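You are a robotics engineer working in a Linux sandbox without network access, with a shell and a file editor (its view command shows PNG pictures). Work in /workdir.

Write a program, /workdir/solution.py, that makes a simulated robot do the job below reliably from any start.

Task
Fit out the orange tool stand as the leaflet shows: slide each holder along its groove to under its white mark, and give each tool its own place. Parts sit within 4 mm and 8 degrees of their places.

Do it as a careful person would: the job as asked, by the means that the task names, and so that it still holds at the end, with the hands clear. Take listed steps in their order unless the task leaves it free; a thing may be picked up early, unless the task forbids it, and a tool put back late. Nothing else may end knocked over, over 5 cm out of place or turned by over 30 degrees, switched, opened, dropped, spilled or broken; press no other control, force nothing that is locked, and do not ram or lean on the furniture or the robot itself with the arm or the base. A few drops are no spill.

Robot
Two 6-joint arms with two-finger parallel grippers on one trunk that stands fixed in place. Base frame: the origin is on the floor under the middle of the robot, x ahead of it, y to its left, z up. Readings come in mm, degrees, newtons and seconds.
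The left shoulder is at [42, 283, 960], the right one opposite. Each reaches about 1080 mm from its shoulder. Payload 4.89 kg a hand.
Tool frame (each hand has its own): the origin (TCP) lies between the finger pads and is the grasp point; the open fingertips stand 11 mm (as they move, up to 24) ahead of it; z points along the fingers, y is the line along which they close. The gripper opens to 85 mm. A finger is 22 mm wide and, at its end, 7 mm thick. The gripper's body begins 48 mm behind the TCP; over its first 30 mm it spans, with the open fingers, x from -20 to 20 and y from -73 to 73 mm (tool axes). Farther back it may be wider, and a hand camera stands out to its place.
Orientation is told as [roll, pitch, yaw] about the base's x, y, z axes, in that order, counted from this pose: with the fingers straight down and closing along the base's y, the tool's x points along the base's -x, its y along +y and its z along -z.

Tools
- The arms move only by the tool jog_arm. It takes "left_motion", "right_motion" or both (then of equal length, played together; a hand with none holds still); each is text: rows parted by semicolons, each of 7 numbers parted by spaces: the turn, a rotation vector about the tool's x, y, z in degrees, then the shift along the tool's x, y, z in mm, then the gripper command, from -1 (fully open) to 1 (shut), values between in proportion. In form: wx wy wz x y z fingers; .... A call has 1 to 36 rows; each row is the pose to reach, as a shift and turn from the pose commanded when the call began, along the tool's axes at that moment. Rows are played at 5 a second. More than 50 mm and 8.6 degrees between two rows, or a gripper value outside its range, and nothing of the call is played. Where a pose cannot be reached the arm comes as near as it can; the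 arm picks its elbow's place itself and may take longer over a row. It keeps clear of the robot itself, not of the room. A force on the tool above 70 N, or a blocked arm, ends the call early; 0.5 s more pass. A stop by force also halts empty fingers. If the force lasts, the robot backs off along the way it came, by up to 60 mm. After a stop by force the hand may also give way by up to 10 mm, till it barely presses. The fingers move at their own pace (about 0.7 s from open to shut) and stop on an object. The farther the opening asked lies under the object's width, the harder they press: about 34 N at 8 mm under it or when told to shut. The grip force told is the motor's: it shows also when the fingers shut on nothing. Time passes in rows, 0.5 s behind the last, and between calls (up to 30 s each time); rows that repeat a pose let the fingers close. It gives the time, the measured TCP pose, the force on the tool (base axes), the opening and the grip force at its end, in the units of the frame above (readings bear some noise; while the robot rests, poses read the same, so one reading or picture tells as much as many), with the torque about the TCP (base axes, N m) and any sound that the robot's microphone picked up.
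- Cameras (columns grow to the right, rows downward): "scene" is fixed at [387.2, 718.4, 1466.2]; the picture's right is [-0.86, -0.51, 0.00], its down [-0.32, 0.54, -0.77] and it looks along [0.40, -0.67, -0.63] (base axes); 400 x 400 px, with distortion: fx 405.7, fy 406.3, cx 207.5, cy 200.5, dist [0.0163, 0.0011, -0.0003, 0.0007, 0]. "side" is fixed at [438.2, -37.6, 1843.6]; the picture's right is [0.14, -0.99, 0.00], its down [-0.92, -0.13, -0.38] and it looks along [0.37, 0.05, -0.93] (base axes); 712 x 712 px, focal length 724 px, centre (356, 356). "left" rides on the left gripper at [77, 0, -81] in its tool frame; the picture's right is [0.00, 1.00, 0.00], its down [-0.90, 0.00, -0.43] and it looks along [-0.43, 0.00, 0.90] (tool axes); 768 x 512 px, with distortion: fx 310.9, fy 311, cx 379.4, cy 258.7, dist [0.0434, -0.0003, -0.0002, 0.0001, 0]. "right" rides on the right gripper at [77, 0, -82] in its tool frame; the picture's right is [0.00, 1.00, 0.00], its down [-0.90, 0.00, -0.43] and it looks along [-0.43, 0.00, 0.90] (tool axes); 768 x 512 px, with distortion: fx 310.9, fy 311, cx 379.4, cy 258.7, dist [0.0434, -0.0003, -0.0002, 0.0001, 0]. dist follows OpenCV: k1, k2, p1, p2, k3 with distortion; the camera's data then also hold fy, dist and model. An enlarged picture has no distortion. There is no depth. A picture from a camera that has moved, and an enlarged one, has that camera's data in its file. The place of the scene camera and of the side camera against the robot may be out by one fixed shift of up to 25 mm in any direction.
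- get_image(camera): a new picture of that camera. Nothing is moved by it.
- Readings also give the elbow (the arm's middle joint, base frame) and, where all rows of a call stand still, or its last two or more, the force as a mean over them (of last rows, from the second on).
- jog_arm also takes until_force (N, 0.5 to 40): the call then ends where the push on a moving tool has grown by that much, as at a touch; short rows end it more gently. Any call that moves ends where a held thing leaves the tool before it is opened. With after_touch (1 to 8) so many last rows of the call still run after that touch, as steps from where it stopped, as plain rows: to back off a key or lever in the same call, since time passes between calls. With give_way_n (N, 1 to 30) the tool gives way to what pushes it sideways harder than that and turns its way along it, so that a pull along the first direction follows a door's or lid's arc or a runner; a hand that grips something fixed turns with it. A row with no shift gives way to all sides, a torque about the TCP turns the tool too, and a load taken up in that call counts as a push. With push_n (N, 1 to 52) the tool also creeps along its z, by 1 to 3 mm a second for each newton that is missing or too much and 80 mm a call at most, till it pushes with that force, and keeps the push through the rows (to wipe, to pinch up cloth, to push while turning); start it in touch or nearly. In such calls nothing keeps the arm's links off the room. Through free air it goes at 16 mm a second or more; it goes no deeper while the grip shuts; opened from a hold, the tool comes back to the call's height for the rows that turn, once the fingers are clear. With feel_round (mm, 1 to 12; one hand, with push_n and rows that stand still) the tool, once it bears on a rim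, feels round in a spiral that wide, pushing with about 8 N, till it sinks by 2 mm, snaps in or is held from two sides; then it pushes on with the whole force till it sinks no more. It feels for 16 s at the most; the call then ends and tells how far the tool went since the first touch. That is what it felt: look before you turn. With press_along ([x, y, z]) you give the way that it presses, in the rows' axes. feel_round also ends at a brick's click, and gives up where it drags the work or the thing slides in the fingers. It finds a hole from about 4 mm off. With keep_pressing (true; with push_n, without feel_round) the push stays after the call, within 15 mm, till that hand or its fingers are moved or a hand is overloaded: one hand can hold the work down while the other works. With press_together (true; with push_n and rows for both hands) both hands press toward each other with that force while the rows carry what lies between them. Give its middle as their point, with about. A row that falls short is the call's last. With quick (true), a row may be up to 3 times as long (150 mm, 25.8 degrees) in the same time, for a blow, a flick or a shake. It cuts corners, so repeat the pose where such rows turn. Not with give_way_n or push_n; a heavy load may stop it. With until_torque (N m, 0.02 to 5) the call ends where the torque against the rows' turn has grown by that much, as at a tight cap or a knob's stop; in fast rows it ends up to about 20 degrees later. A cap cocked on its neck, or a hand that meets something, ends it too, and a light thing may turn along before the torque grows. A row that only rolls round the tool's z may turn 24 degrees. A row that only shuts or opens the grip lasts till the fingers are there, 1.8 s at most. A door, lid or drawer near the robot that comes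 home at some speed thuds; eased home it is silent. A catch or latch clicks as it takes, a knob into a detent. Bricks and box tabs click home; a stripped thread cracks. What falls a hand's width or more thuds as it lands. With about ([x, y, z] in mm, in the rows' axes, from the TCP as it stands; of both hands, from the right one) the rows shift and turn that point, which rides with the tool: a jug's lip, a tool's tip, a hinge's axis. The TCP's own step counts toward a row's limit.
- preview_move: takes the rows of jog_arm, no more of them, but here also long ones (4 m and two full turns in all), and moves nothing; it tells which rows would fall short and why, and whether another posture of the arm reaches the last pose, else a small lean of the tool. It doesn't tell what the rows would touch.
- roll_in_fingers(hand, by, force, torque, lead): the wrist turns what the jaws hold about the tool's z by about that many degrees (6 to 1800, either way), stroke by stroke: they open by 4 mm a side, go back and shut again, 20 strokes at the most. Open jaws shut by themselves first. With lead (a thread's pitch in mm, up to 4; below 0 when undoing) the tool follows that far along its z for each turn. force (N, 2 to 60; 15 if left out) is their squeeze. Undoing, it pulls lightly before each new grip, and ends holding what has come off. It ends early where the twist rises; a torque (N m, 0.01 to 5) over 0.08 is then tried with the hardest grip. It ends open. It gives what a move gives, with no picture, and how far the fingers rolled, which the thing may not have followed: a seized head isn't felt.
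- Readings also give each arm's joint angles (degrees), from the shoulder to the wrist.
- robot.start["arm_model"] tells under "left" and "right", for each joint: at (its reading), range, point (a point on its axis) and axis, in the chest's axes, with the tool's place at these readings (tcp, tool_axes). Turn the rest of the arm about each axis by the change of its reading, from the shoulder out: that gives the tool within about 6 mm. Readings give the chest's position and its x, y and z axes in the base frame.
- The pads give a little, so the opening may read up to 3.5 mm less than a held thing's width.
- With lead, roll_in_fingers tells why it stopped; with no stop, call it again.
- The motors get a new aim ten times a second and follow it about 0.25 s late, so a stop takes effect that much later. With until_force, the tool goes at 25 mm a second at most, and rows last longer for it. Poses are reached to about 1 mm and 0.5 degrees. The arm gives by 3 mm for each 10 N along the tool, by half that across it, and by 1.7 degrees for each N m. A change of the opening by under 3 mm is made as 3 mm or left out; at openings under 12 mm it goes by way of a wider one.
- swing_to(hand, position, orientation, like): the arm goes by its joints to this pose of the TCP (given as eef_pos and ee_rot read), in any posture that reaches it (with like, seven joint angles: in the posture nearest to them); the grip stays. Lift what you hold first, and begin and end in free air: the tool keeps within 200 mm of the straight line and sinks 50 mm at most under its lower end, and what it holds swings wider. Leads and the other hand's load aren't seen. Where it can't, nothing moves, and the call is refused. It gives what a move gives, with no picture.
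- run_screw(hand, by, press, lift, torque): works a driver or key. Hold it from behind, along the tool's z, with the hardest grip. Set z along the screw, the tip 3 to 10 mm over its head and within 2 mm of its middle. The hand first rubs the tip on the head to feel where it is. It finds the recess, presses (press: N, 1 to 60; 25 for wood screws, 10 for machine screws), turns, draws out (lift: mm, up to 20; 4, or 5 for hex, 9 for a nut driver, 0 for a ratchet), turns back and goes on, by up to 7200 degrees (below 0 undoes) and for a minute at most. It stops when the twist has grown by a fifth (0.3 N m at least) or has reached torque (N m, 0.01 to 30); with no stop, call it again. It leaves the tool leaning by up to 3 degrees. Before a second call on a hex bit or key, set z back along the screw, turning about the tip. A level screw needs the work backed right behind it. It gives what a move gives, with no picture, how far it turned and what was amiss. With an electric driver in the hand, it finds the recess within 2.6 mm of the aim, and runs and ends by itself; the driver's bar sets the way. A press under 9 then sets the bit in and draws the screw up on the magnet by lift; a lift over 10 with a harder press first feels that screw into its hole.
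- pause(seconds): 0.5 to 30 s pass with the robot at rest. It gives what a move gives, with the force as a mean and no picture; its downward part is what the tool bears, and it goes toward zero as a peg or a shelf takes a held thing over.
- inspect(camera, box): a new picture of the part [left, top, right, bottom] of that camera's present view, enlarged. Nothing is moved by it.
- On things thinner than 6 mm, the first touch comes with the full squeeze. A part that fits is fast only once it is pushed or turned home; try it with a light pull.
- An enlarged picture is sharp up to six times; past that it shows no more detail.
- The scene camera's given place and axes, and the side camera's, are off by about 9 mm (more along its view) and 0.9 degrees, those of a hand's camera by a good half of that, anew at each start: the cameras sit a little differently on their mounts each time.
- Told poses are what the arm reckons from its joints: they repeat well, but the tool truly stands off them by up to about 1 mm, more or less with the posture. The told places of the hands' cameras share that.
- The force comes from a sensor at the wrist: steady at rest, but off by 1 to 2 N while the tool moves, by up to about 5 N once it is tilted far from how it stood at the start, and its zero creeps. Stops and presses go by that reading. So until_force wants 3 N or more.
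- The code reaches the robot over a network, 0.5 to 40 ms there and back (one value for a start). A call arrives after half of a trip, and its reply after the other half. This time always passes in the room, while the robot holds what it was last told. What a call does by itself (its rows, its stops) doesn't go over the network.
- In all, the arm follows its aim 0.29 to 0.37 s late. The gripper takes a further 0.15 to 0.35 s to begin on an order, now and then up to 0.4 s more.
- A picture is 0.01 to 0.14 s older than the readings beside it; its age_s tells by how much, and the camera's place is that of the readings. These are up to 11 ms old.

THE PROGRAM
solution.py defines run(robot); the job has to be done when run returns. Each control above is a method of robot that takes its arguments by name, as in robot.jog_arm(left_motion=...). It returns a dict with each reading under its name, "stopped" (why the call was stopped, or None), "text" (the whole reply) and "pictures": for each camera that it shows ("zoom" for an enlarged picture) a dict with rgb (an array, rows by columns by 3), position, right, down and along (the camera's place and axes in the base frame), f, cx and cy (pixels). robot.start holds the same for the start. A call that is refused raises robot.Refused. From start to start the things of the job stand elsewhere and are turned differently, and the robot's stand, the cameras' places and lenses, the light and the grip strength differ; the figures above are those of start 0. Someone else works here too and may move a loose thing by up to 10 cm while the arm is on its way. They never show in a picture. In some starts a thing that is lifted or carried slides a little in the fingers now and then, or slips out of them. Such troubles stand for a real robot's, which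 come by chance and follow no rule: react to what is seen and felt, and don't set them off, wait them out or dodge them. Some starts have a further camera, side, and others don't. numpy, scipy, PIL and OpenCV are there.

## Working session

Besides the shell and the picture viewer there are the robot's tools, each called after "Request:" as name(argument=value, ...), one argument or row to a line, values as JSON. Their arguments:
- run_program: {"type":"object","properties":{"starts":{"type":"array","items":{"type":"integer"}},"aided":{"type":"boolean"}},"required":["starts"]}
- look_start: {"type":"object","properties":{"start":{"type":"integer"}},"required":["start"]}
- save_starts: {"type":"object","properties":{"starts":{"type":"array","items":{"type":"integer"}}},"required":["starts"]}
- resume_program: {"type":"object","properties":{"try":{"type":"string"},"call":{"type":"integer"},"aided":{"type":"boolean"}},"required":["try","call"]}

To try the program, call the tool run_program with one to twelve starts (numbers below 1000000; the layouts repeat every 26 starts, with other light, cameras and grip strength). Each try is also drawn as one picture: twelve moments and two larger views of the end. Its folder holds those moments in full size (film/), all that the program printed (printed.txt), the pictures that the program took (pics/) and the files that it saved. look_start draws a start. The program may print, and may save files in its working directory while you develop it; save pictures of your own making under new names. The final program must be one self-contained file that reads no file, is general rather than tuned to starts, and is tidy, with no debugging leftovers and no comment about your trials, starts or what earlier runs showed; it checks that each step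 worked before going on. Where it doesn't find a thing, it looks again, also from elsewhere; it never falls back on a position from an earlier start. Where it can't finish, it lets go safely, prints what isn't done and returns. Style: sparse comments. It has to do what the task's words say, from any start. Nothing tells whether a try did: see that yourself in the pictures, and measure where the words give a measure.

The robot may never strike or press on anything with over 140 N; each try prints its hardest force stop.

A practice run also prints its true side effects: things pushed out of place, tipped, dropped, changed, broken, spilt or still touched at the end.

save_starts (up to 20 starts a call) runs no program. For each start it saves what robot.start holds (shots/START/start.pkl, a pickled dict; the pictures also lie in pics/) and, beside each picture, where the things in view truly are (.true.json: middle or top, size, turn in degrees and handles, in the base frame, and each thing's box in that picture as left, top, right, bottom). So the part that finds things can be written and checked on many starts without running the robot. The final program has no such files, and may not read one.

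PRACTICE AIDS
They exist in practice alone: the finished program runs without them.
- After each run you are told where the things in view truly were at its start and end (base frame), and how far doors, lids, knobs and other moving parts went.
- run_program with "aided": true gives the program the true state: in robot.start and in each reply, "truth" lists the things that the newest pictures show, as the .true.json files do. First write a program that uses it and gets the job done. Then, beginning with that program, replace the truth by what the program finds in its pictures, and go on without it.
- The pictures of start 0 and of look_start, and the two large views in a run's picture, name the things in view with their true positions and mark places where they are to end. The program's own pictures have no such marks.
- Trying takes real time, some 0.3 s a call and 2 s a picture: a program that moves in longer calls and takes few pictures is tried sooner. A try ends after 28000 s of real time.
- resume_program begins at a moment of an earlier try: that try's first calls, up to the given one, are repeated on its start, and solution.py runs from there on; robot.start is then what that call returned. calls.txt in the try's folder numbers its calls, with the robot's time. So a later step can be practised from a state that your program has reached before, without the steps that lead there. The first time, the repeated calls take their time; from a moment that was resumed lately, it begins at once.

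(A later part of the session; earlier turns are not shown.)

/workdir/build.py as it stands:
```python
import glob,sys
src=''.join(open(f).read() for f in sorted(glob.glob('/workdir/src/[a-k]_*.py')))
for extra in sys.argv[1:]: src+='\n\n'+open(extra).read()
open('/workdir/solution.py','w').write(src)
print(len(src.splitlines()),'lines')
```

```bash
cd /workdir && cat src/j_job.py
```

```text
# ---------------------------------------------------------------- the steps of the leaflet

class Step:
    """A part, its support, its place in the support's frame and the poses in that frame that lead there."""

    def __init__(self, part, support, place, way):
        self.part, self.support, self.place, self.way = part, support, place, np.array(way)
        self.tried, self.trouble = [], None

    @property
    def goal(self):
        return self.support.T @ self.place

    @property
    def path(self):
        return self.support.T @ self.way

    @property
    def amiss(self):
        """Whether the part stands near its place but is to be set anew."""
        return False

    def off(self, mm, degrees):
        """Whether the part is off its place by more than that. Its height counts less, as pictures show it less well."""
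        return norm(self.error() * (1, 1, 0.6)) > mm or self.part.off(self.goal)[1] > degrees

    def carried(self, shop):
        bodies = shop.bodies(self.part)
        gap = gaps(moved(self.path, self.part.model.balls), bodies).min(axis=0)
        return np.where([body is self.support for body in bodies], FAR, gap)

    def options(self, shop):
        return [Options(shop, arm, self.part, self.path, CLEAR, self.carried(shop), blindness=self.blindness) for arm in shop.arms]

    def blindness(self, cameras):
        """A cost for cameras that look at the work from behind the board's face."""
        return np.clip(apply(inv(self.support.T), cameras[:, :3, 3])[:, 0] / 4 + 2, 0, 10)

    def sight(self, shop, arm):
        """Looks at the load and its support. Returns what gives the tool's pose for the part's in the support's frame."""
        view = arm.look()
        shop.sight_load(arm, view)
        support, hand = self.sight_support(shop, view), inv(arm.hold)
        return lambda local: support @ local @ hand

    def error(self):
        """How far the part's middle is from its place, in the support's axes."""
        return apply(inv(self.support.T), self.part.middle) - apply(self.place, self.part.shape.middle)

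    def correction(self):
        """Points at which to push the part, the way to push it and the fingers' opening, if it needs that."""
        return None


class Hang(Step):
    """A holder enters its groove at one end of the board, tipped back a little, which gives it the most play.
    If it can only be held for so far, it is pushed for the rest."""

    def __init__(self, part, board, side, tongue_width, flank, held_for=np.inf):
        mark, self.groove = MARKS[part.name]
        self.side, self.flank, self.mouth = side, flank, side * (BOARD_END + tongue_width / 2)
        self.length = abs(self.mouth - mark)
        self.depth = min(held_for, self.length)
        way = [shift(-35, 0, 20) @ self.entered(-10), self.entered(-10)]
        way += [self.entered(d) for d in np.linspace(0, self.depth, int(self.depth / 40) + 2)]
        super().__init__(part, board, hung(part.name, mark), way)

    def entered(self, depth):
        return shift(-0.9, self.mouth - self.side * depth, self.groove + 1.3) @ turn(EY, 3) @ shift(0, 0, -NECK)

    def sight_support(self, shop, view):
        return shop.sight_board(view, self.part.middle)

    def deliver(self, shop, arm):
        along = -self.side * self.support.T[:3, 1]
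        arm.line(self.sight(shop, arm)(self.entered(-10)), 8, until_force=6)
        for x, z in (0, 0), (0, 0), (0, 3), (0, -3), (-2, 0):
            tool = self.sight(shop, arm)
            arm.reach(tool(shift(x, 0, z) @ self.entered(-4)))
            arm.feel(along)
            if self.progress(arm, tool) > 12 and self.runs_true(shop, arm):
                tool, depth = self.sight(shop, arm), self.held_depth(shop, arm)
                for _ in range(4):
                    if abs(depth - self.progress(arm, tool)) > 1:
                        arm.line(shift((depth - self.progress(arm, tool)) * along) @ arm.aim, 5, until_force=12)
                if self.progress(arm, tool) > 30:
                    return
            arm.line(shift((-10 - self.progress(arm, tool)) * along) @ arm.aim, 5)
        arm.line(tool(self.way[0]))
        raise Trouble(f"the {self.part.name} does not enter its groove")

    def held_depth(self, shop, arm):
        """How far the hand goes with the holder: as far as it is free to."""
        depths = np.linspace(self.depth, self.length, 9)
        paths = self.support.T @ np.array([[self.entered(d) for d in row] for row in np.linspace(self.depth, depths, 6)])
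        rating = Rating(shop, arm, self.part, paths @ inv(arm.hold), arm.opening, arm.opening + SPARE, CLEAR)
        free = (rating.cost < rating.cost[0] + 2) & ~rating.blocked.any(axis=1) & (rating.q[0, :, 4] * arm.q[4] > 0)
        return depths[free].max(initial=self.depth)

    def progress(self, arm, tool):
        return -self.side * (arm.T[:3, 3] - tool(self.entered(0))[:3, 3]) @ self.support.T[:3, 1]

    def runs_true(self, shop, arm):
        """Whether the held holder lies level and in line with its groove."""
        self.sight(shop, arm)
        local = inv(self.support.T) @ self.part.T
        x, _, z = apply(local, (0, 0, NECK))
        return abs(x + 1) < 4.5 and abs(z - self.groove - 1) < 6 and abs(local[2, 1]) < 0.15

    def find(self, shop, view):
        return shop.sight_holder(view, self.part, self.part.middle) is not None

    def correction(self):
        miss, spring = self.error()[1], 3.0 if self.part.contents else 0.0
        if abs(miss) > max(1.8, 0.85 * spring):
            points = [(x, self.flank[0] * np.sign(miss), self.flank[1]) for x in (-20, -38)]
            return points, -(miss + spring * np.sign(miss)) * self.support.T[:3, 1], 0


class Stow(Step):
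    """A part goes on a holder."""

    def __init__(self, part, holder, place, way):
        super().__init__(part, holder, place, way)
        holder.tenants.append(part)

    def sight_support(self, shop, view):
        T = shop.sight_holder(view, self.support, self.part.middle)
        return shop.sight_board(view, self.part.middle) @ inv(shop.board.T) @ self.support.T if T is None else T

    def find(self, shop, view):
        support = self.sight_support(shop, view)
        starts = [inv(self.support.T) @ self.part.T, self.place]
        fits = [Fit([view], self.part.shape, support @ start, self.freedom, shop.bodies(self.part)) for start in starts]
        fit = max(fits, key=lambda fit: fit.agreement)
        if fit.agreement > 0.4 and fit.seen > 25:
            self.part.T = self.support.T @ inv(support) @ fit.T
            return True


class Lower(Stow):
    """A part goes straight down into its holder, by so far, until it is felt to stand."""

    freedom = freedoms((1, 1, 1.5), (0.7, 0.7, 0.4))

    def __init__(self, part, holder, place, depth):
        self.depth = depth
        super().__init__(part, holder, place, [shift(0, 0, z) @ place for z in np.linspace(depth + 14, 0, 4)])

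    @property
    def amiss(self):
        return self.off(3.3, 7) and not self.off(self.depth, 25)

    def deliver(self, shop, arm):
        for along, across in (0, 0), (-4.5, 0), (4.5, 0), (0, 2), (-8, 0), (8, 0), (0, -2):
            tool = self.sight(shop, arm)
            ray = unit(-apply(inv(self.support.T) @ tool(self.way[0]), CAMERA[:3, 3])[:2] + self.place[:2, 3])
            x, y = along * ray + across * ray[::-1] * (1, -1)
            arm.reach(tool(shift(x, y, self.depth + 6) @ self.place))
            if arm.line(tool(shift(x, y, self.depth - 8) @ self.place), 1.5, until_force=3):
                arm.line(tool(shift(0, 0, 4) @ self.place), 5, until_force=5)
                free = arm.line(tool(shift(0, 0, -6) @ self.place), 1, until_force=3)
                if not free and (arm.T[:3, 3] - tool(self.place)[:3, 3])[2] < 4:
                    return
            arm.line(tool(self.way[0]), 15)
        raise Trouble(f"the {self.part.name} does not go in")


class Loop(Stow):
    """A ring goes over a peg. If it has to be let go early, it is pushed for the rest."""

    freedom = freedoms((1, 2.5, 2.5), (2.5, 0.7, 0.7))

    def __init__(self, part, peg, bore, middle, let_go):
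        def at(x, drop=0):
            return shift(x, 0, PEG_HEIGHT - drop) @ turn(EY, -90)

        way = [at(-95), at(-67), at(let_go), at(let_go, bore - 6)]
        super().__init__(part, peg, at(middle, bore - 7), way)

    def deliver(self, shop, arm):
        tool = self.sight(shop, arm)
        arm.reach(tool(self.way[0]))
        for local in self.way[1:-1]:
            if not arm.line(tool(local), 4, until_force=4):
                arm.line(tool(self.way[0]))
                raise Trouble(f"the {self.part.name} catches on its peg")
        arm.line(tool(self.way[-1]), 2, until_force=3)

    def correction(self):
        miss = self.error()[0]
        if miss < -2:
            front = -self.support.T[:3, 0] * self.part.shape.high[2] + 10 * EZ
            return [front @ self.part.T[:3, :3]], -miss * self.support.T[:3, 0], 40


def leaflet(parts, board):
    """The leaflet's panels, each with its steps."""
    def in_rack(rack, names, level, depths):
        return [Lower(parts[name], parts[rack], shift(HOLE_DEPTH, y, level), depth)
                for name, y, depth in zip(names, (-HOLE_PITCH, 0, HOLE_PITCH), depths)]

    return [[Hang(parts["pocket"], board, -1, 50, (31, 16))],
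            [Lower(parts["cork block"], parts["pocket"], shift(-22.8, 0, 37.6), 28)],
            [Hang(parts["walnut rack"], board, 1, 70, (56, 14), 55)],
            in_rack("walnut rack", ("gold centre", "black centre", "silver centre"), 27.7 - 40, (40, 40, 40)),
            [Hang(parts["beech rack"], board, 1, 70, (56, 11), 55)],
            in_rack("beech rack", ("blue tool", "green tool", "red tool"), 21.7, (85, 75, 60)),
            [Hang(parts[peg], board, -1, 34, (6.5, PEG_HEIGHT)) for peg in ("inner peg", "outer peg")],
            [Loop(parts["tape"], parts["outer peg"], 25, -18.2, -18.2), Loop(parts["disc"], parts["inner peg"], 13, -12.2, -42)]]


# ---------------------------------------------------------------- the job

class Fitter(Workshop):
    def __init__(self, robot):
        super().__init__(robot)
        self.panels = leaflet(self.parts, self.board)
        self.step_of = {step.part: step for step in self.steps}
        self.lanes = Body("lanes", plain(box((-95, 70), (-325, 325), (0, 300)), box((0, 400), (-260, 260), (0, 300))))

    @property
    def steps(self):
        return sum(self.panels, [])

    def arrange(self, panel):
        """Fills a rack from its other end if the hands get at it much better that way."""
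        costs = []
        for _ in range(2):
            panel.reverse()
            costs.append(0)
            for step in panel:
                with self.turn_of(step):
                    costs[-1] += min(np.min(step.part.model.lifting_costs + place.cost) for place in step.options(self))
        if costs[0] + 3 < costs[1]:
            panel.reverse()

    @contextlib.contextmanager
    def turn_of(self, step):
        """Plans as if the steps before this one were done."""
        earlier = [(s, s.part.T) for s in self.steps[:self.steps.index(step)] if not s.part.placed]
        for s, _ in earlier:
            s.part.T, s.part.placed = s.goal, True
        try:
            yield
        finally:
            for s, T in earlier:
                s.part.T, s.part.placed = T, False

    def take(self, pick):
        arm = pick.arm
        try:
            self.go(arm, pick.start, WIDE_OPEN if self.roomy(arm, pick.start, WIDE_OPEN) else pick.ready)
            self.confirm(arm.look(), pick.part)
            self.grasp(pick)
        except Trouble as trouble:
            if not isinstance(trouble, Moved):
                self.step_of[pick.part].tried.append(pick)
            if isinstance(trouble, Missed):
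                self.lose(pick.part)
            raise

    def grasp(self, pick):
        arm, part = pick.arm, pick.part
        grasp, arm.asked, part.examined = part.T @ pick.hand, pick.ready, False
        arm.line(grasp @ shift(pick.back))
        arm.reach(grasp @ shift(0.7 * pick.back))
        arm.line(grasp, 5, until_force=6)
        if apart(arm.T, grasp)[0] < 3.5:
            arm.grip(pick.width - 11)
            if pick.width - 6 < arm.opening < pick.width + 4:
                arm.load, arm.hold, arm.pick = part, pick.hold, pick
                for away in pick.away:
                    arm.line(grasp @ away, 12)
                return
            arm.grip(pick.ready)
        arm.line(grasp @ shift(pick.back), 15)
        raise Missed(f"the fingers missed the {part.name}")

    def let_go(self, arm, back=CLEAR):
        part, arm.load = arm.load, None
        part.T = arm.T @ arm.hold
        arm.grip(arm.opening + SPARE)
        arm.line(arm.aim @ shift(0, 0, -back), back / 3)

    def free_spot(self, arm, swept=np.zeros((0, 4))):
        """A free spot of the bench for the load, best one from which it can be taken to its place: the load's pose
        there, the joint angles above it and whether it is such a one. None if there is no spot."""
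        part, step, count = arm.load, self.step_of[arm.load], 6000
        self.sight_load(arm, arm.look())
        self.lanes.T = self.board.T
        with self.turn_of(step):
            places = step.options(self)
        for rest in sorted(part.model.rests[bool(part.model.propped):], key=lambda rest: angle(rest[2, :3], part.model.rests[0][2, :3])):
            low, high = BENCH_LOW + part.shape.radius + 12, (120, 500)
            spots = np.c_[np.zeros((count, 2)), self.rng.uniform(-180, 180, count), self.rng.uniform(low, high, (count, 2)), np.zeros(count)]
            spots = self.board.T @ twists(spots) @ rest @ part.model.symmetries[self.rng.integers(len(part.model.symmetries), size=count)]
            spots = spots[~np.isnan(joints(arm.hand, spots @ inv(arm.hold))[:, 0])][:1500]
            balls = moved(spots, part.model.balls[::1 + len(part.model.balls) // 40] + (0, 0, 0, 25))
            room = gaps(balls, self.bodies(part, self.fixed["bench"]) + [self.lanes]).min(axis=1) + 25
            centres = apply(spots, [part.shape.middle])
            low = swept[swept[:, 2] - swept[:, 3] < self.board.T[2, 3] + 100]
            room = np.minimum(room, np.min(norm(centres - low[:, :3]) - low[:, 3], axis=1, initial=200) - part.shape.radius + 5)
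            spots, room = spots[room > 10], room[room > 10]
            rating = Rating(self, arm, part, lifts(spots) @ inv(arm.hold), arm.opening, arm.opening + SPARE, CLEAR)
            cost = rating.cost + 3 * (1 - room / 55) ** 2 + 20 * rating.blocked.any(axis=1)
            best = []
            for i in np.argsort(cost + self.rng.uniform(0, 1, len(cost)))[:24]:
                if cost[i] < 20:
                    with self.turn_of(step):
                        onward = direct_pick(self, part, spots[i], places)
                    best.append((onward is None, cost[i] + (onward.cost if onward else 0), i))
            if best:
                useless, _, i = min(best)
                return spots[i], rating.q[0, i], not useless

    def set_down(self, arm, spot):
        if spot is None:
            raise Trouble(f"there is no room to put the {arm.load.name} down")
        part, (T, above, _) = arm.load, spot
        self.go(arm, above)
        self.sight_load(arm, arm.look())
        seat = T @ inv(arm.hold)
        arm.line(shift(0, 0, 7) @ seat, 5, until_force=5)
        arm.line(shift(0, 0, -2) @ seat, 0.6, until_force=3)
        self.let_go(arm)
        part.T = T

    def hand_over(self, giver, places):
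        """Passes the load to the other hand, and back if need be. Returns the arm that holds it as its place needs."""
        for _ in range(3):
            q, pick, suits = handover(self, giver, places)
            self.go(giver, q)
            self.sight_load(giver, giver.look())
            pick.arm.asked = pick.ready
            pick.arm.travel(pick.start, self.bodies())
            self.grasp(pick)
            self.let_go(giver, APART)
            self.park(giver)
            giver = pick.arm
            self.sight_load(giver, giver.look())
            if suits:
                break
        return giver

    def move_aside(self, part, swept, depth=0):
        pick = any_pick(self, part, self.step_of[part].tried)
        if pick is None or (pick.blockers and depth > 1):
            return self.nudge(part, depth + 1)
        if pick.blockers:
            return self.move_aside(pick.blockers[0], np.vstack([swept, pick.swept]), depth + 1)
        self.take(pick)
        self.set_down(pick.arm, self.free_spot(pick.arm, swept))

    def nudge(self, part, depth=0):
        """Pushes a part that cannot be taken to where it can, with the fingers or else with a long tool."""
        ways, costs = landings(self, part)
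        plan = len(ways) and (cheapest(stroke(self, arm, part, ways, costs) for arm in self.arms)
                              or cheapest(stroke(self, rake.arm, part, ways, costs, rake) for rake in rakes(self, part)))
        if not plan:
            raise Stuck(f"the {part.name} is out of reach")
        arm, rake = plan.arm, plan.rake
        blockers = [other for other in plan.blockers if not rake or other is not rake.part]
        if blockers and depth < 2:
            return self.move_aside(blockers[0], arm.balls(plan.q, WIDE_OPEN).reshape(-1, 4), depth + 1)
        if rake:
            self.take(rake)
            self.sight_load(arm, arm.look())
        self.go(arm, plan.q[0], None if rake else 0)
        if rake:
            self.sight_load(arm, arm.look())
        start, end, away = plan.tools[[1, 4, -1]] @ (rake.hold @ inv(arm.hold) if rake else np.eye(4))
        if not arm.line(start, 4, until_force=3):
            arm.line(shift(0, 0, 3) @ arm.aim)
        arm.line(shift(end[:3, 3] - start[:3, 3]) @ arm.aim, 3, until_force=7)
        arm.line(shift(-6 * unit(plan.way)) @ arm.aim)
        arm.line(shift(away[:3, 3] - end[:3, 3]) @ arm.aim, 15)
        part.T = shift(plan.way) @ part.T
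        if rake:
            self.set_down(arm, self.free_spot(arm))
        self.lose(part)

    def fetch(self, step):
        """Takes the step's part in a way that suits its place, after moving it or what is in the way if need be."""
        choosy = True
        for _ in range(8):
            for part in self.parts.values():
                if part.T is None and (part is step.part or part.last_seen is not None):
                    self.seek(part)
            places = step.options(self)
            best = cheapest(place.pick() for place in places)
            if best is None:
                break
            direct = best if step.amiss else direct_pick(self, step.part, step.part.T, places, step.tried)
            if direct and choosy and direct.cost > best.cost + 9 + 6 * len(direct.blockers):
                direct = None
            pick = direct or pick_by_hole(self, step.part, step.tried) or any_pick(self, step.part, step.tried)
            if pick is None:
                self.nudge(step.part)
                continue
            hindered = pick if direct or pick.blockers else best
            if hindered.blockers:
                self.move_aside(hindered.blockers[0], hindered.swept)
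                continue
            self.take(pick)
            if direct:
                return pick.arm
            spot, choosy = self.free_spot(pick.arm), False
            if spot is None or not spot[-1]:
                return self.hand_over(pick.arm, places)
            self.set_down(pick.arm, spot)
        raise Stuck(f"there is no way to take the {step.part.name} to its place")

    def bring(self, arm, step):
        """Carries the load to the start of its way."""
        hands = step.part.model.symmetries @ inv(arm.hold)
        rating = Rating(self, arm, step.part, step.path[:, None] @ hands, arm.opening, arm.opening + SPARE, CLEAR, step.carried(self))
        i = np.argmin(rating.cost)
        if rating.cost[i] == np.inf or rating.blocked[i].any():
            raise Trouble(f"the {step.part.name} is held the wrong way")
        arm.hold = inv(hands[i])
        self.go(arm, rating.q[0, i])

    def push(self, part, points, way, opening):
        """Pushes a hung part along a way with the fingertips, at the first point they get at, or clears the room for that."""
        along, length = unit(way), norm(way)
        turns = np.array([swing(EZ, along) @ turn(EZ, spin) @ turn(EY, tilt)
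                          for spin in range(0, 360, 10) for tilt in range(-100, 101, 10)])
        edge = 11 * np.clip(3 * turns[:, :3, 0] @ along, -1, 1)[:, None] * EX + fingertip(opening) * EZ
        turns[:, :3, 3] = apply(part.T, points[0]) - 25 * along - np.einsum("nij,nj->ni", turns[:, :3, :3], edge)
        for _ in range(8):
            balls = moved(inv(part.T) @ turns, gripper(opening))
            gap = part.shape.distance(balls[..., :3]) - balls[..., 3]
            turns[:, :3, 3] += gap.min(axis=1)[:, None] * along
        turns = turns[(gap[:, :FINGER_BALLS].min(axis=1) < 0.2) & (gap[:, FINGER_BALLS:].min(axis=1) > 2)]
        tools = np.array([shift(d * along) @ turns for d in np.linspace(-12, length, int(length / 40) + 2)])
        tools = np.concatenate([tools[:1] @ shift(0, 0, -CLEAR), tools])
        slant, choices = 1 - turns[:, :3, 2] @ along, []
        for arm in self.arms:
            rating = Rating(self, arm, part, tools, opening, opening, CLEAR)
            cost = rating.cost + 0.5 * arm.parked + (2 * slant + 20 * turns[:, 2, 1] ** 2 if opening else slant ** 2)
            choices.append((cost.min(), arm, rating, np.argmin(cost)))
        cost, arm, rating, i = min(choices, key=lambda choice: choice[0])
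        if cost == np.inf:
            return points[1:] and self.push(part, points[1:], way, opening)
        if rating.blockers(i):
            return self.move_aside(rating.blockers(i)[0], arm.balls(rating.q[:, i], opening).reshape(-1, 4))
        self.go(arm, rating.q[0, i], opening)
        arm.reach(tools[1, i])
        arm.line(shift((length + 12) * along) @ arm.aim, 4, until_force=12)
        gone = np.clip((arm.T[:3, 3] - turns[i, :3, 3]) @ along, 0, None)
        part.move(shift(gone * along) @ part.T)
        arm.line(shift(-6 * along) @ arm.aim)
        arm.line(arm.aim @ shift(0, 0, -CLEAR), 15)

    def faces(self, arm, step):
        """Whether the camera has a near view of the part, and one from the front unless it is far off its place."""
        camera = arm.T @ CAMERA
        x, y, z = apply(inv(camera), step.part.middle)
        sideways = abs(unit(step.part.middle - camera[:3, 3]) @ self.board.T[:3, 1])
        return z < 280 and abs(x) < 0.6 * z and -0.55 * z < y < 0.3 * z and (sideways < 0.55 or abs(step.error()[1]) > 10)

    def check(self, step, anew=False):
        """Finds the part near where it was left on the stand, from more sides if need be."""
        part, views = step.part, []
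        arm = next((arm for arm in self.arms if self.faces(arm, step)), None)
        for _ in range(3):
            if views or anew or arm is None:
                _, arm, q = self.vantage(self.arms, part.middle[None], np.ones(1), 190, views, (1, 0, -0.9), (0, 0.2, 0.3))
                if arm is None:
                    break
                self.go(arm, q, WIDE_OPEN)
            if arm.asked < WIDE_OPEN and self.roomy(arm, arm.q, WIDE_OPEN):
                arm.grip(WIDE_OPEN)
            views.append(arm.look())
            if step.find(self, views[-1]):
                return
        self.lose(part)
        raise Trouble(f"the {part.name} is not on the stand")

    def settle(self, step):
        """Checks a part on the stand and pushes it to its place if it is short of it. Tools that rattle in a rack
        make it wander, so a filled rack is steadied by a touch first."""
        self.check(step)
        for _ in range(4):
            if step.correction() is not None and step.part.contents and "rack" in step.part.name:
                self.push(step.part, [(step.part.shape.low[0], 0, step.flank[1])], 2 * self.board.T[:3, 0], 0)
                self.check(step)
            if step.correction() is not None:
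                self.push(step.part, *step.correction())
                self.check(step)
        if step.amiss or step.off(4, 8):
            self.check(step, anew=True)
        if step.amiss or step.off(4, 8):
            step.part.placed = not step.amiss
            distance, degrees = step.part.off(step.goal)
            raise Trouble(f"the {step.part.name} is {distance:.0f} mm and {degrees:.0f} degrees off its place")

    def do(self, step):
        part = step.part
        if not part.placed:
            if step.trouble and isinstance(step, Stow):
                self.settle(self.step_of[step.support])
            arm = self.fetch(step)
            step.tried.append(arm.pick)
            self.bring(arm, step)
            try:
                step.deliver(self, arm)
            except Dropped:
                part.T, arm.load = arm.T @ arm.hold, None
            if arm.load:
                self.let_go(arm)
            part.placed = True
        self.settle(step)

    def recover(self, trouble):
        """Frees the hands after a trouble."""
        for arm in self.arms:
            for _ in range(2):
                try:
                    if arm.load and not isinstance(trouble, Dropped):
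                        self.set_down(arm, self.free_spot(arm))
                except Trouble as further:
                    trouble = further
            if arm.load:
                part = arm.load
                if not isinstance(trouble, Dropped):
                    arm.line(shift(0, 0, -400) @ arm.aim, 5, until_force=4)
                    self.let_go(arm)
                part.T, arm.load = arm.T @ arm.hold, None
                self.lose(part)

    def work(self, step):
        """Tries a step until it is done or patience is used up."""
        patience = 6
        while patience > 0 and (step.support is self.board or step.support.placed):
            try:
                self.do(step)
                step.trouble = None
                return
            except Trouble as trouble:
                step.trouble, patience = trouble, patience - trouble.weight
                self.recover(trouble)
        step.trouble = step.trouble or f"the {step.support.name} is not up"

    def fit_out(self):
        """Does the steps in their order, then goes over them once more to see that all still holds."""
        self.survey()
        for panel in self.panels:
            if len(panel) == 3:
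                self.arrange(panel)
            for step in panel:
                self.work(step)
        for step in self.steps + [step for step in self.steps[::-1] if "rack" in step.part.name and step.part.placed]:
            self.work(step)
        for arm in self.arms:
            self.park(arm)
        for step in self.steps:
            if step.trouble:
                print(f"Not done: the {step.part.name}, because {step.trouble}.")


def run(robot):
    try:
        Fitter(robot).fit_out()
    except Trouble as trouble:
        print(f"The stand is not fitted out, because {trouble}.")
```

```bash
cd /workdir && python3 build.py dev_log.py && cat src/h_shop.py src/i_plan.py | head -c 29000
```

```text
2469 lines


# ---------------------------------------------------------------- looking

SLIPS = twists(np.array([*itertools.product([0], (-12, 0, 12), [0], (-6, 0, 6), [0], (-3, 4, 11)),
                         *itertools.product((-8, 0, 8), [0], (-8, 0, 8), [0], [0], [0])], float))


def past_board(eyes, points):
    """Which lines of sight the board hides, all in the stand's frame."""
    hidden = False
    for x in 0, 18:
        a, b = eyes - x * EX, points - x * EX
        cross = a + (b - a) * (a[..., :1] / ((a - b)[..., :1] + 1e-9))
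        hidden |= (a[..., 0] * b[..., 0] < 0) & (np.abs(cross[..., 1]) < BOARD_END + 8) & (cross[..., 2] < BOARD_TOP + 8)
    return hidden


def rolled(hold, opening):
    """The hold of a six-sided handle, on its corners or on its flats as the opening tells."""
    roll = np.degrees(np.arctan2(hold[1, 1], hold[1, 0])) + 30 * (opening > 23)
    return hold @ turn(EZ, roll % 60 - 30)


class Workshop:
    """What is known of the bench, and how to learn more by looking."""

    def __init__(self, robot):
        self.rng = np.random.default_rng(1)
        self.left, self.right = self.arms = [Arm(robot, hand, self.rng) for hand in HANDS]
        self.left.other, self.right.other = self.right, self.left
        self.fixed = {name: Body(name, shape) for name, shape in furniture().items()}
        self.board = self.fixed["board"]
        self.parts = {name: Part(name, model) for kind, model in models().items()
                      for name in (("inner peg", "outer peg") if kind == "peg" else (kind,))}
        self.unexplored = Body("unexplored bench", plain(box((-282, 411), (-451, 960), (0, 115))))

    def bodies(self, *but):
        everything = [*self.fixed.values(), *self.parts.values(), self.unexplored]
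        return [body for body in everything if body.T is not None and body not in but]

    def loose_parts(self):
        return [part for part in self.parts.values() if part.T is not None and not part.placed]

    def park(self, arm):
        if not arm.parked:
            arm.travel(arm.rest, self.bodies())

    def roomy(self, arm, q, opening):
        return gaps(arm.balls(q[None], opening), self.bodies()).min() > 7

    def over_bench(self, places, margin=20):
        return np.all(apply(inv(self.board.T), places)[:, :2] > BENCH_LOW + margin, axis=1)

    def go(self, arm, q, opening=None):
        """Parks the other arm and travels to q; a load stays over the bench. Empty fingers take on the opening."""
        self.park(arm.other)
        if opening is not None and (opening < arm.asked or self.roomy(arm, arm.q, opening)):
            arm.asked = opening
        arm.travel(q, self.bodies(arm.load), self.over_bench if arm.load else None)
        if opening is not None and arm.asked != opening:
            arm.grip(opening)

    def vantage(self, arms, points, need, distance, used=(), along=(0.2, 0, -1), spread=(0.5, 0.5, 0), count=4000):
        """The gain, arm and joint angles from which a camera sees the most of the points, from a new side."""
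        rng = self.rng
        target = points[rng.choice(len(points), count, p=need / need.sum())]
        along = unit(rng.normal(along, spread, (count, 3))) @ self.board.T[:3, :3].T
        right = unit(np.cross(rng.normal(size=(count, 3)), along))
        eyes = target - along * distance * rng.uniform(0.85, 1.3, (count, 1))
        cameras = np.tile(np.eye(4), (count, 1, 1))
        cameras[:, :3] = np.stack([right, np.cross(along, right), along, eyes], axis=-1)
        cameras = cameras @ turn(EX, -12)
        options = []
        for arm in arms:
            q = joints(arm.hand, cameras @ inv(CAMERA))
            index = np.flatnonzero(~np.isnan(q[:, 0]))[:3000]
            local = apply(inv(cameras[index]), points)
            x, y = local[..., 0] / local[..., 2], local[..., 1] / local[..., 2]
            seen = (local[..., 2] > 0) & (np.abs(x) < 1.0) & (y > -0.68) & (y < 0.15)
            seen &= ~past_board(apply(inv(self.board.T), eyes[index])[:, None], apply(inv(self.board.T), points))
            gain = (seen * worth(eyes[index, None] - points, distance)) @ need
            gain *= np.exp(-norm((q[index] - arm.q) * STRIDE) / 3000) * (1 - 0.5 * strain(q[index]))
            for view in used:
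                gain *= np.clip(norm(eyes[index] - view.T[:3, 3]) / (0.5 * distance), 0.1, 1)
            options += [(g, arm, q[i]) for g, i in zip(gain, index) if g > 0]
        options.sort(key=lambda option: -option[0])
        for gain, arm, q in options[:300]:
            balls = arm.balls(q[None], WIDE_OPEN)
            if min(gaps(balls, self.bodies()).min(), arm.own_gap(balls, arm.other.rest)[0]) > 18:
                return gain, arm, q
        return 0, None, None

    def view_of(self, points, used, distance=220, arms=None, along=(0.2, 0, -1), spread=(0.5, 1, 0)):
        """A picture of the points from a new side, in a list that is empty if there is no such side."""
        points = np.atleast_2d(points)
        for scale in 1, 1.5, 2.2:
            _, arm, q = self.vantage(arms or self.arms, points, np.ones(len(points)), scale * distance, used, along,
                                     scale * np.array(spread), 40000 // len(points))
            if arm:
                self.go(arm, q, WIDE_OPEN)
                return [arm.look()]
        return []

    def locate_stand(self):
        """Looks round from where the hands start, then has each of them look at the stand's face."""
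        fixed = [fixed_view(picture) for name, picture in self.left.robot.start["pictures"].items() if name not in HANDS]
        homes, views = [shift(arm.T[:3, 3]) for arm in self.arms], []
        for yaw, pitch in (0, -35), (-40, -35), (40, -35), (-70, -20), (0, -15):
            for arm, home in zip(self.arms, homes):
                q = joints(arm.hand, home @ turn(EZ, yaw) @ turn(EY, pitch) @ FINGERS_DOWN)
                if arm.own_gap(arm.balls(q, WIDE_OPEN), arm.other.q)[0] > 0:
                    arm.travel(q[0], [])
                    views.append(arm.look())
            self.board.T = find_stand(fixed + views, self.rng)
            if self.board.T is not None and self.calibrate(views):
                break
        else:
            raise Trouble("the orange stand is not to be seen")
        self.unexplored.T = self.board.T
        self.choose_rests()
        face = apply(self.board.T, [(-10, y, z) for y in (-BOARD_END, 0, BOARD_END) for z in (0, BOARD_TOP)])
        for arm in self.arms:
            views += self.view_of(face, (), 400, [arm], (1, 0, -0.8), (0, 0.5, 0.1))
        self.calibrate(views)
        return views

    def choose_rests(self):
        for arm in self.arms:
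            rests = joints(arm.hand, [shift(400, y * arm.side, z) @ FINGERS_DOWN for y in (560, 480, 400) for z in (1170, 1260)])
            arm.rest = rests[np.argmax(gaps(arm.balls(rests, WIDE_OPEN) + (0, 0, 0, 25), self.bodies()).min(axis=1))]

    def calibrate(self, views):
        found = calibrate(views, self.board, self.fixed["feet"].shape, [arm.mount for arm in self.arms])
        for body in self.fixed.values():
            body.T = self.board.T
        return found

    def bench_points(self, spacing, centre=None, radius=np.inf):
        x, y = np.meshgrid(np.arange(BENCH_LOW[0] + 10, BENCH_HIGH[0], spacing), np.arange(BENCH_LOW[1] + 10, 560, spacing))
        points = np.c_[x.ravel(), y.ravel(), np.zeros(x.size)]
        points = apply(self.board.T, points[self.board.shape.distance(points + 15 * EZ) > 5])
        return points if centre is None else points[norm((points - centre)[:, :2]) < radius]

    def search(self, views, centre=None, radius=np.inf):
        screens = [self.fixed[name] for name in ("board", "posts", "block", "clamp post", "shelf")]
        return Search(views, self.bench_points(4.5, centre, radius), self.bench_points(20), screens, self.rng)

    def explore(self, arms, points, need, used, distance=300):
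        """Takes a picture of the points that need it most, and lessens their need."""
        gain, arm, q = self.vantage(arms, points + 15 * EZ, need, distance, used)
        if gain < 0.004 * len(points):
            return []
        self.go(arm, q, WIDE_OPEN)
        view = arm.look()
        need *= 1 - 0.6 * worth(view.T[:3, 3] - points, distance) * view.shows(points + 15 * EZ, [self.board])
        return [view]

    def survey(self):
        """Finds the stand, then the parts."""
        views = self.locate_stand()
        points = self.bench_points(35)
        x, y = apply(inv(self.board.T), points)[:, :2].T
        need, close = np.where((x < 0) | (y > 0), 1.0, 0.5), []
        for _ in range(10):
            close += self.explore(self.arms, points, need, close)
        views += close
        self.calibrate(views)
        for looks in self.behind_board, self.fill_in, self.fill_in, self.fill_in, None:
            search = self.search(views)
            for part in self.parts.values():
                if part.T is None:
                    find = search.find(part.model, self.bodies(self.unexplored))
                    if find.score < 0.45:
                        fallen = search.find(part.model, self.bodies(self.unexplored), fallen=True)
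                        find = fallen if fallen.sure and fallen.score > find.score else find
                    part.T = find.T if find.score > LIKELY else None
            if looks is None or all(part.T is not None for part in self.parts.values()):
                break
            looks(views)
        self.unexplored.T = None

    def behind_board(self, views):
        """Adds pictures along the back of the board."""
        for y in 150, -150, 0:
            views += self.view_of(apply(self.board.T, (34, y, 40)), views, 260)

    def fill_in(self, views):
        """Adds pictures of what the others show least."""
        points = self.bench_points(35)
        need = np.exp(-3 * sum(worth(view.T[:3, 3] - points, 300) * view.shows(points + 15 * EZ, [self.board]) for view in views))
        for _ in range(2):
            views += self.explore(self.arms, points, need, views)

    def seek(self, part):
        """Looks for a part that is not where it was: first near there, then all over the bench."""
        views, finds, decoys = [], [], []
        for centre, radius, looks in [(part.last_seen, 150, 3)] * (part.last_seen is not None) + [(None, np.inf, 10)]:
            points = self.bench_points(30, centre, radius)
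            need = np.ones(len(points))
            for k in range(looks if len(points) else 0):
                views += self.explore(self.arms, points, need, views)
                if k == 4:
                    self.behind_board(views)
                hint = self.search(views, centre, radius).find(part.model, self.bodies() + decoys, fallen=True)
                if hint.score > LIKELY - 0.04:
                    finds.append(self.examine(part, apply(hint.T, part.shape.middle), views))
                    if finds[-1].sure:
                        return
                    decoys += [Body("decoy", part.shape, hint.T)] * (centre is None or k > 0)
        part.last_seen = None
        if likeliest(finds).score < LIKELY:
            raise Stuck(f"the {part.name} is not to be found")
        part.T = likeliest(finds).T

    def examine(self, part, point, views):
        """Looks from three sides at where a part may have fallen, and at the loose parts it may have knocked."""
        close = []
        for _ in range(3):
            close += self.view_of(point, close)
        views += close
        search = self.search(close, point, 100)
        stale = {other: search.judge(other.model, other.T, self.bodies(other)) for other in self.loose_parts()
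                 if norm(other.middle - point) < 90}
        stale = {other: find for other, find in stale.items() if not find.sure}
        found = search.find(part.model, self.bodies(*stale), True, True)
        if found.sure:
            part.T, part.examined = found.T, True
            for other in stale:
                find = search.find(other.model, self.bodies(other), True, True)
                if find.score > max(LIKELY, stale[other].score):
                    other.T = find.T
        return found

    def lose(self, part):
        part.last_seen, part.T, part.placed = part.middle, None, False

    def confirm(self, view, target):
        """Brings the loose parts in a view up to date. Raises Moved if the target or another one has been moved."""
        changed = []
        for part in self.loose_parts():
            others, T, tilt = self.bodies(part), part.T, 0.5 if part.model.steady(part.T) else 3
            if part is not target and norm(part.middle - view.T[:3, 3]) > 330:
                continue
            freedom = freedoms((tilt, tilt, 3), (3, 3, 0.4))
            fit = Fit([view], part.shape, T, freedom, others)
            if part is not target and (fit.seen < 40 or fit.agreement > 0.35):
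                continue
            search = self.search([view], part.middle, 125)
            here, elsewhere = search.judge(part.model, fit.T, others), search.find(part.model, others)
            rival = Fit([view], part.shape, elsewhere.T, freedom, others) if elsewhere.score > max(1.2 * here.score, LIKELY) else fit
            if rival.agreement > max(fit.agreement + 0.05, 0.5):
                part.T = rival.T
            elif part is target and fit.agreement < (0.3 if part.examined else 0.5):
                self.lose(part)
                raise Moved(f"the {part.name} is gone")
            elif part is target:
                part.T = fit.T
            if max(part.off(T)) > 6:
                changed.append(part.name)
        if changed:
            raise Moved(f"the {changed[0]} has moved")

    def sight_load(self, arm, view):
        """Measures how the load sits in the fingers."""
        part = arm.load
        if "tool" in part.name:
            arm.hold = rolled(arm.hold, arm.opening)
        pads = apply(inv(arm.hold), (fingertip(arm.opening) - 12) * EZ)
        freedom, others = freedoms((1.5, 6, 1.5), (4, 0.7, 4), arm.T), self.bodies(part)

        def fit(spreads, slip=np.eye(4)):
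            return Fit([view], part.shape, arm.T @ slip @ arm.hold, freedom, others, spreads + (0.5, 0.3), pads)

        def merit(trial):
            return trial.agreement - 0.004 * sum(apart(trial.T @ shift(pads), arm.T @ arm.hold @ shift(pads)))

        best = max(fit((0.8,)), fit((2.5, 1)), key=merit)
        if merit(best) < 0.68:
            best = max(best, *(fit((1.8, 0.8), slip) for slip in SLIPS), key=merit)
        if best.agreement > 0.25:
            arm.hold = inv(arm.T) @ best.T
        elif arm.pick.width < THIN:
            raise Dropped(f"the {part.name} is not in the fingers")
        part.T = arm.T @ arm.hold

    def sight_board(self, view, near):
        """The board's pose as this picture shows it, the truest near a point."""
        fit = Fit([view], self.board.shape, self.board.T, freedoms((0.1, 0.1, 0.15), (1, 1, 1)), self.bodies(self.board),
                  (1.5, 0.7, 0.4), apply(inv(self.board.T), near))
        return fit.T if fit.agreement > 0.4 else self.board.T

    def sight_holder(self, view, holder, near):
        """The pose of a hung holder as this picture shows it, or None. What is on the holder moves with it."""
        board, others = self.sight_board(view, near), self.bodies(holder, *holder.contents)
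        y = (inv(self.board.T) @ holder.T)[1, 3]

        def fit(offset):
            contents = [Body(part.name, part.shape, shift(offset * board[:3, 1]) @ part.T) for part in holder.contents]
            return Fit([view], holder.shape, board @ hung(holder.name, y + offset),
                       freedoms((0.15, 0.4, 0.2), (0.3, 3, 0.3), board), others + contents, (2.5, 1, 0.5))

        best = fit(0)
        if best.agreement < 0.65 and best.seen > 30:
            best = max([best, *map(fit, range(-48, 49, 8))], key=lambda trial: trial.agreement + 0.05 * (trial is best))
        if best.agreement < 0.45 or best.seen < 30:
            return None
        holder.move(self.board.T @ hung(holder.name, (inv(board) @ best.T)[1, 3]))
        return best.T


# ---------------------------------------------------------------- choosing a grasp

CLEAR, BACK, APART = 32.0, 60.0, 100.0


class Rating:
    """The cost of each of many ways for the tool, and the loose parts that block it. tools has a row for each
    station of the ways; at the last one the fingers open and draw back, by a length or a shift. carried are the load's
    gaps to the bodies."""

    def __init__(self, shop, arm, part, tools, closed, opened, back, carried=FAR, margin=4):
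        self.bodies, stations, count = shop.bodies(part), len(tools), tools.shape[1]
        loose = np.array([isinstance(body, Part) and not body.placed and body.name != "disc" for body in self.bodies])
        back = np.c_[np.zeros((count, 3)), -back * tools[-1, :, :3, 2] if np.isscalar(back) else back]
        self.tools = np.concatenate([tools, [twists(share * back) @ tools[-1] for share in (0, 0.4, 1)]])
        q = np.hstack([joints(arm.hand, self.tools, bend).reshape(stations + 3, count, 6) for bend in (1, -1)])
        live = np.all(np.abs(np.diff(q, axis=0)) < 40, axis=(0, 2))
        gap, promise = np.tile(np.full((count, len(loose)), carried), (2, 1)), np.where(live, 0.0, -np.inf)
        for k in dict.fromkeys([stations, stations - 1, len(q) - 1, *range(len(q))]):
            index = np.flatnonzero(live)
            balls = arm.balls(q[k, index], np.broadcast_to(closed if k < stations else opened, count)[index % count])
            balls[:, np.r_[:33, -9:0], 3] += margin
            gap[index] = np.minimum(gap[index], gaps(balls, self.bodies))
            least = gap[index][:, ~loose].min(axis=1)
            if k in (0, stations - 1, len(q) - 1):
                least = np.minimum(least, arm.own_gap(balls, arm.other.rest) + margin + 2)
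            live[index] = least > 2
            promise[index] += np.minimum(least, 2) + 30 * live[index]
        blocked = (gap < 3) & loose
        tight = 3 * np.clip(1 - gap / [6 if body.name == "bench" else 14 for body in self.bodies], 0, 1) ** 2
        cost = tight.sum(axis=1) + 6 * blocked.sum(axis=1) + 3 * strain(q).max(axis=0) ** 2 + 3 * (q[0, :, 4] < 0)
        best = np.where(live, -1e4 + cost, -promise).reshape(2, count).argmin(axis=0) * count + np.arange(count)
        self.q, self.blocked, self.promise, self.cost = q[:, best], blocked[best], promise[best], np.where(live, cost, np.inf)[best]

    def blockers(self, index):
        return [body for body, blocked in zip(self.bodies, self.blocked[index]) if blocked]


def lifts(T):
    return np.array([shift(0, 0, z) @ T for z in (50, 25, 0)])


class Options:
    """The best way to use each of a part's grasps along a path, among the part's symmetries."""

    def __init__(self, shop, arm, part, path, back, carried=FAR, wanted=True, blindness=None):
        T, width, _ = part.model.grasps
        self.arm, self.part, self.wanted = arm, part, np.flatnonzero((width > THIN) & wanted)
        self.count = len(part.model.symmetries)
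        self.hands = (part.model.symmetries @ T[self.wanted, None]).reshape(-1, 4, 4)
        width = np.repeat(width[self.wanted], self.count)
        self.rating = Rating(shop, arm, part, path[:, None] @ self.hands, width, width + SPARE, back, carried)
        if blindness:
            self.rating.cost += blindness(self.rating.tools[1] @ CAMERA)
        clear = np.where(self.rating.blocked.any(axis=1), np.inf, self.rating.cost)
        self.cost, self.clear_cost = np.full((2, len(T)), np.inf)
        self.cost[self.wanted], self.clear_cost[self.wanted] = (cost.reshape(-1, self.count).min(axis=1) for cost in (self.rating.cost, clear))

    def best(self, grasp):
        first = np.searchsorted(self.wanted, grasp) * self.count
        return first + np.argmin(self.rating.cost[first:first + self.count])

    def pick(self, extra=0, *onward):
        """The cheapest pick, or None, given further costs of the grasps and the options where the part is to go."""
        _, width, own = self.part.model.grasps
        cost = own + extra + sum(options.cost for options in (self, *onward))
        k = np.argmin(cost)
        if cost[k] < np.inf:
            hand, ratings = self.hands[self.best(k)], [(options.rating, options.best(k)) for options in (self, *onward)]
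            return Pick(self.arm, self.part, cost[k], hand, inv(hand), width[k], ratings)


class Pick:
    """How an arm takes a part: hand is the tool's pose in the part's frame, hold the part's in the tool's once the
    fingers have shut, back the shift from which it comes, away the poses that lift the part out."""

    def __init__(self, arm, part, cost, hand, hold, width, ratings, ready=None):
        self.arm, self.part, self.cost, self.hand, self.hold, self.width = arm, part, cost, hand, hold, width
        rating, index = ratings[0]
        self.ready = ready or min(width + SPARE, WIDE_OPEN)
        way = inv(rating.tools[-3, index]) @ rating.tools[:, index]
        self.start, self.back, self.away = rating.q[-1, index], way[-1, :3, 3], way[-5::-1]
        self.blockers = list(dict.fromkeys(body for rating, index in ratings for body in rating.blockers(index)))
        self.q = np.vstack([rating.q[:, index] for rating, index in ratings])

    @property
    def swept(self):
        """The balls that must stay clear."""
        return self.arm.balls(self.q, self.width + SPARE, moved(self.hold, self.part.model.balls)).reshape(-1, 4)


def cheapest(plans):
    return min(filter(None, plans), key=lambda plan: plan.cost, default=None)


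def direct_pick(shop, part, T, places, tried=()):
    """The best grasp of a part lying at T that also suits its place, given each arm's options there."""
    return cheapest(Options(shop, arm, part, lifts(T), BACK, wanted=place.cost < np.inf)
                    .pick(0.3 * arm.parked + shunned(tried, arm, part.model.grasps[0]), place) for arm, place in zip(shop.arms, places))


def shunned(tried, arm, hands):
    """A cost for the tool poses that are turned much like those of picks that were tried before."""
    return sum(1.5 * (np.einsum("sij,nij->ns", (pick.part.model.symmetries @ pick.hand)[:, :3, :3], hands[:, :3, :3])
                      .max(axis=1) > 2.9) for pick in tried if pick.arm is arm)


def any_pick(shop, part, tried=()):
    """The best grasp by which a part can be taken from where it is and set down again. If need be it is skewed,
    or off to one side so that the fingers draw the part in as they shut."""
    model, rng, picks = part.model, shop.rng, []
    (grasps, width, _), own = model.grasps, model.lifting_costs
    limit, tippy = np.array([24, 10, 24, 5, 28, 3, 1.0]), "centre" in part.name and part.T[2, 2] > 0.9

    def refine(arm, k, spin, skew):
        """Rates grasps with rows of a twist and a share of straight up in the way back. Returns variants of the best."""
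        side = np.minimum(np.abs(skew[:, 4]), (WIDE_OPEN - 8 - width[k]) / 2)
        opened = np.minimum(width[k] + SPARE + 1.8 * side, WIDE_OPEN)
        skewed = np.c_[skew[:, :4], np.sign(skew[:, 4]) * side, skew[:, 5] + fingertip(width[k]) - fingertip(width[k] + 2 * side)]
        square = model.symmetries[spin] @ grasps[k]
        tools = part.T @ square @ twists(skewed)
        keep = np.flatnonzero(tools[:, 2, 2] < 0.05)
        keep = keep[reachable(arm.hand, tools[keep])][:2000]
        if not len(keep):
            return None
        k, spin, skew, side, opened, skewed, square, tools = (a[keep] for a in (k, spin, skew, side, opened, skewed, square, tools))
        hands, held, up = inv(part.T) @ tools, square @ twists(skewed * (0, 1, 0, 1, 0, 1)), np.abs(skew[:, 6:])
        back = BACK * unit(up * EZ - (1 - up) * tools[:, :3, 2])
        fingers = moved(hands, gripper(opened))
        passing = [fingers[:, j::2] + share * np.c_[back @ part.T[:3, :3], 0 * k][:, None] for j, share in enumerate((0.2, 0.45))]
        fingers = np.concatenate([fingers, *passing, moved(held, gripper(width[k] + 4)[:, FINGER_BALLS:])], axis=1)
        scrape = np.maximum(0.5 - np.min(model.walls.distance(fingers[..., :3]) - fingers[..., 3], axis=1), 0)
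        lifted = shift(0, 0, 20) @ tools
        rating = Rating(shop, arm, part, np.array([twists(np.c_[0 * back, back]) @ lifted, lifted, tools]), width[k], opened, back, margin=0)
        cost = rating.cost + own[k] + (norm(skew[:, :3] * (1, 0, 0.7)) / 8) ** 2 + side / 3 + up[:, 0]
        cost += shunned(tried, arm, hands) + tippy * ((side / 8) ** 2 + (14 * (tools[:, 2, 1] + 0.02 * skewed[:, 4])) ** 2)
        cost[scrape > 0] = np.inf
        order = np.lexsort((3 * scrape - rating.promise, cost))
        i = order[0]
        if cost[i] < np.inf:
            picks.append(Pick(arm, part, cost[i], hands[i], inv(held[i]), width[k[i]], [(rating, i)], opened[i]))
        firsts = order[np.sort(np.unique((k * 100 + spin)[order], return_index=True)[1])]
        order = np.tile(np.r_[order[:8], firsts[:16]], 30)
        change = limit * rng.normal(size=(len(order), 7)) * rng.choice([0, 0.04, 0.12, 0.4], (len(order), 1), p=[0.04, 0.32, 0.32, 0.32])
        return k[order], spin[order], np.clip(skew[order] + change, -limit, limit)

    count = 60000
    trials = {arm: (rng.integers(len(grasps), size=count), rng.integers(len(model.symmetries), size=count),
                    limit * rng.uniform(-1, 1, (count, 7)) * rng.choice([0, 0.3, 1], (count, 1))) for arm in shop.arms}
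    for rounds in range(22):
        trials = {arm: refine(arm, *trial) for arm, trial in trials.items() if trial}
        if picks and cheapest(picks).cost < 3 + 1.5 * rounds:
            break
    return cheapest(picks)


def pick_by_hole(shop, disc, tried):
    """A disc that lies flat is too wide for the fingers, so one of them goes into its hole."""
    if disc.name != "disc" or abs(disc.T[2, 2]) < 0.95:
        return None
    width, ready, picks = 43, 50, []
    down = shift(0, 0, -3.5 * np.sign(disc.T[2, 2])) @ turn(EX, 180 * (disc.T[2, 2] > 0))
    hands = np.array([S @ shift(0, 28.5, 0) @ down @ turn(EZ, spin) @ turn(EY, tilt) @ shift(0, 0, -fingertip(width))
                      for S in disc.model.symmetries for spin in (0, 180) for tilt in (-4, 0, 4)])
    for arm in shop.arms:
        rating = Rating(shop, arm, disc, lifts(disc.T)[:, None] @ hands, width, ready, BACK)
        cost = rating.cost + shunned(tried, arm, hands)
        i = np.argmin(cost)
        if cost[i] < np.inf:
            picks.append(Pick(arm, disc, cost[i], hands[i], inv(hands[i]), width, [(rating, i)], ready))
    return cheapest(picks)


def landings(shop, part):
    """Shifts along the bench that are open to a part and after which it could be taken, and their costs."""
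    (grasps, width, own), rng, rows, count = part.model.grasps, shop.rng, [np.zeros((0, 4))], 150000
    for arm in shop.arms:
        k, spin = rng.integers(len(grasps), size=count), rng.integers(len(part.model.symmetries), size=count)
        ways, tools = rng.normal(size=(count, 3)) * (65, 65, 0), part.T @ part.model.symmetries[spin] @ grasps[k]
        tools[:, :3, 3] += ways
        keep = np.flatnonzero((tools[:, 2, 2] < -0.2) & (width[k] > THIN) & (norm(ways) > 20) & shop.over_bench(part.middle + ways, 45))
        keep = keep[reachable(arm.hand, tools[keep])][:6000]
        rating = Rating(shop, arm, part, tools[None, keep], width[k[keep]], width[k[keep]] + SPARE, BACK, margin=1)
        rows.append(np.c_[ways[keep], rating.cost + own[k[keep]]][rating.cost < np.inf][:1000])
    ways, cost = np.vstack(rows)[:, :3], np.vstack(rows)[:, 3]
    bodies, balls = shop.bodies(part), moved(part.T, part.model.balls[::1 + len(part.model.balls) // 60])
    start = np.minimum(gaps(balls[None], bodies), 0)
    crush = start - np.min([gaps(balls + np.c_[share * ways, 0 * cost][:, None], bodies) for share in np.linspace(0, 1, 6)[1:]], axis=0)
    cost += np.where(crush > 2, [8 if body in shop.loose_parts() else np.inf for body in bodies], 0).sum(axis=1)
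    cost += norm(ways) / 15 + 8 / np.sum(cdist(ways, ways) < 15, axis=1)
    return ways[cost < np.inf], cost[cost < np.inf]


class Stroke(NamedTuple):
    """A push along the bench: the tool's poses from above its start to above its end, and the part's shift."""
    cost: float
    arm: Arm
    tools: np.ndarray
    q: np.ndarray
    way: np.ndarray
    rake: Pick
    blockers: list


def rakes(shop, part):
    """For each arm the pick by which the longest tool on the bench stands out the farthest from the fingers."""
    tools = [other for other in shop.loose_parts() if "tool" in other.name and other is not part]
    for tool in sorted(tools, key=lambda tool: tool.shape.low[2])[:1]:
        reach = apply(inv(tool.model.grasps[0]), [tool.shape.low[2] * EZ])[:, 0, 2]
        yield from filter(None, (Options(shop, arm, tool, lifts(tool.T), BACK).pick(-reach / 6) for arm in shop.arms))


def st
```

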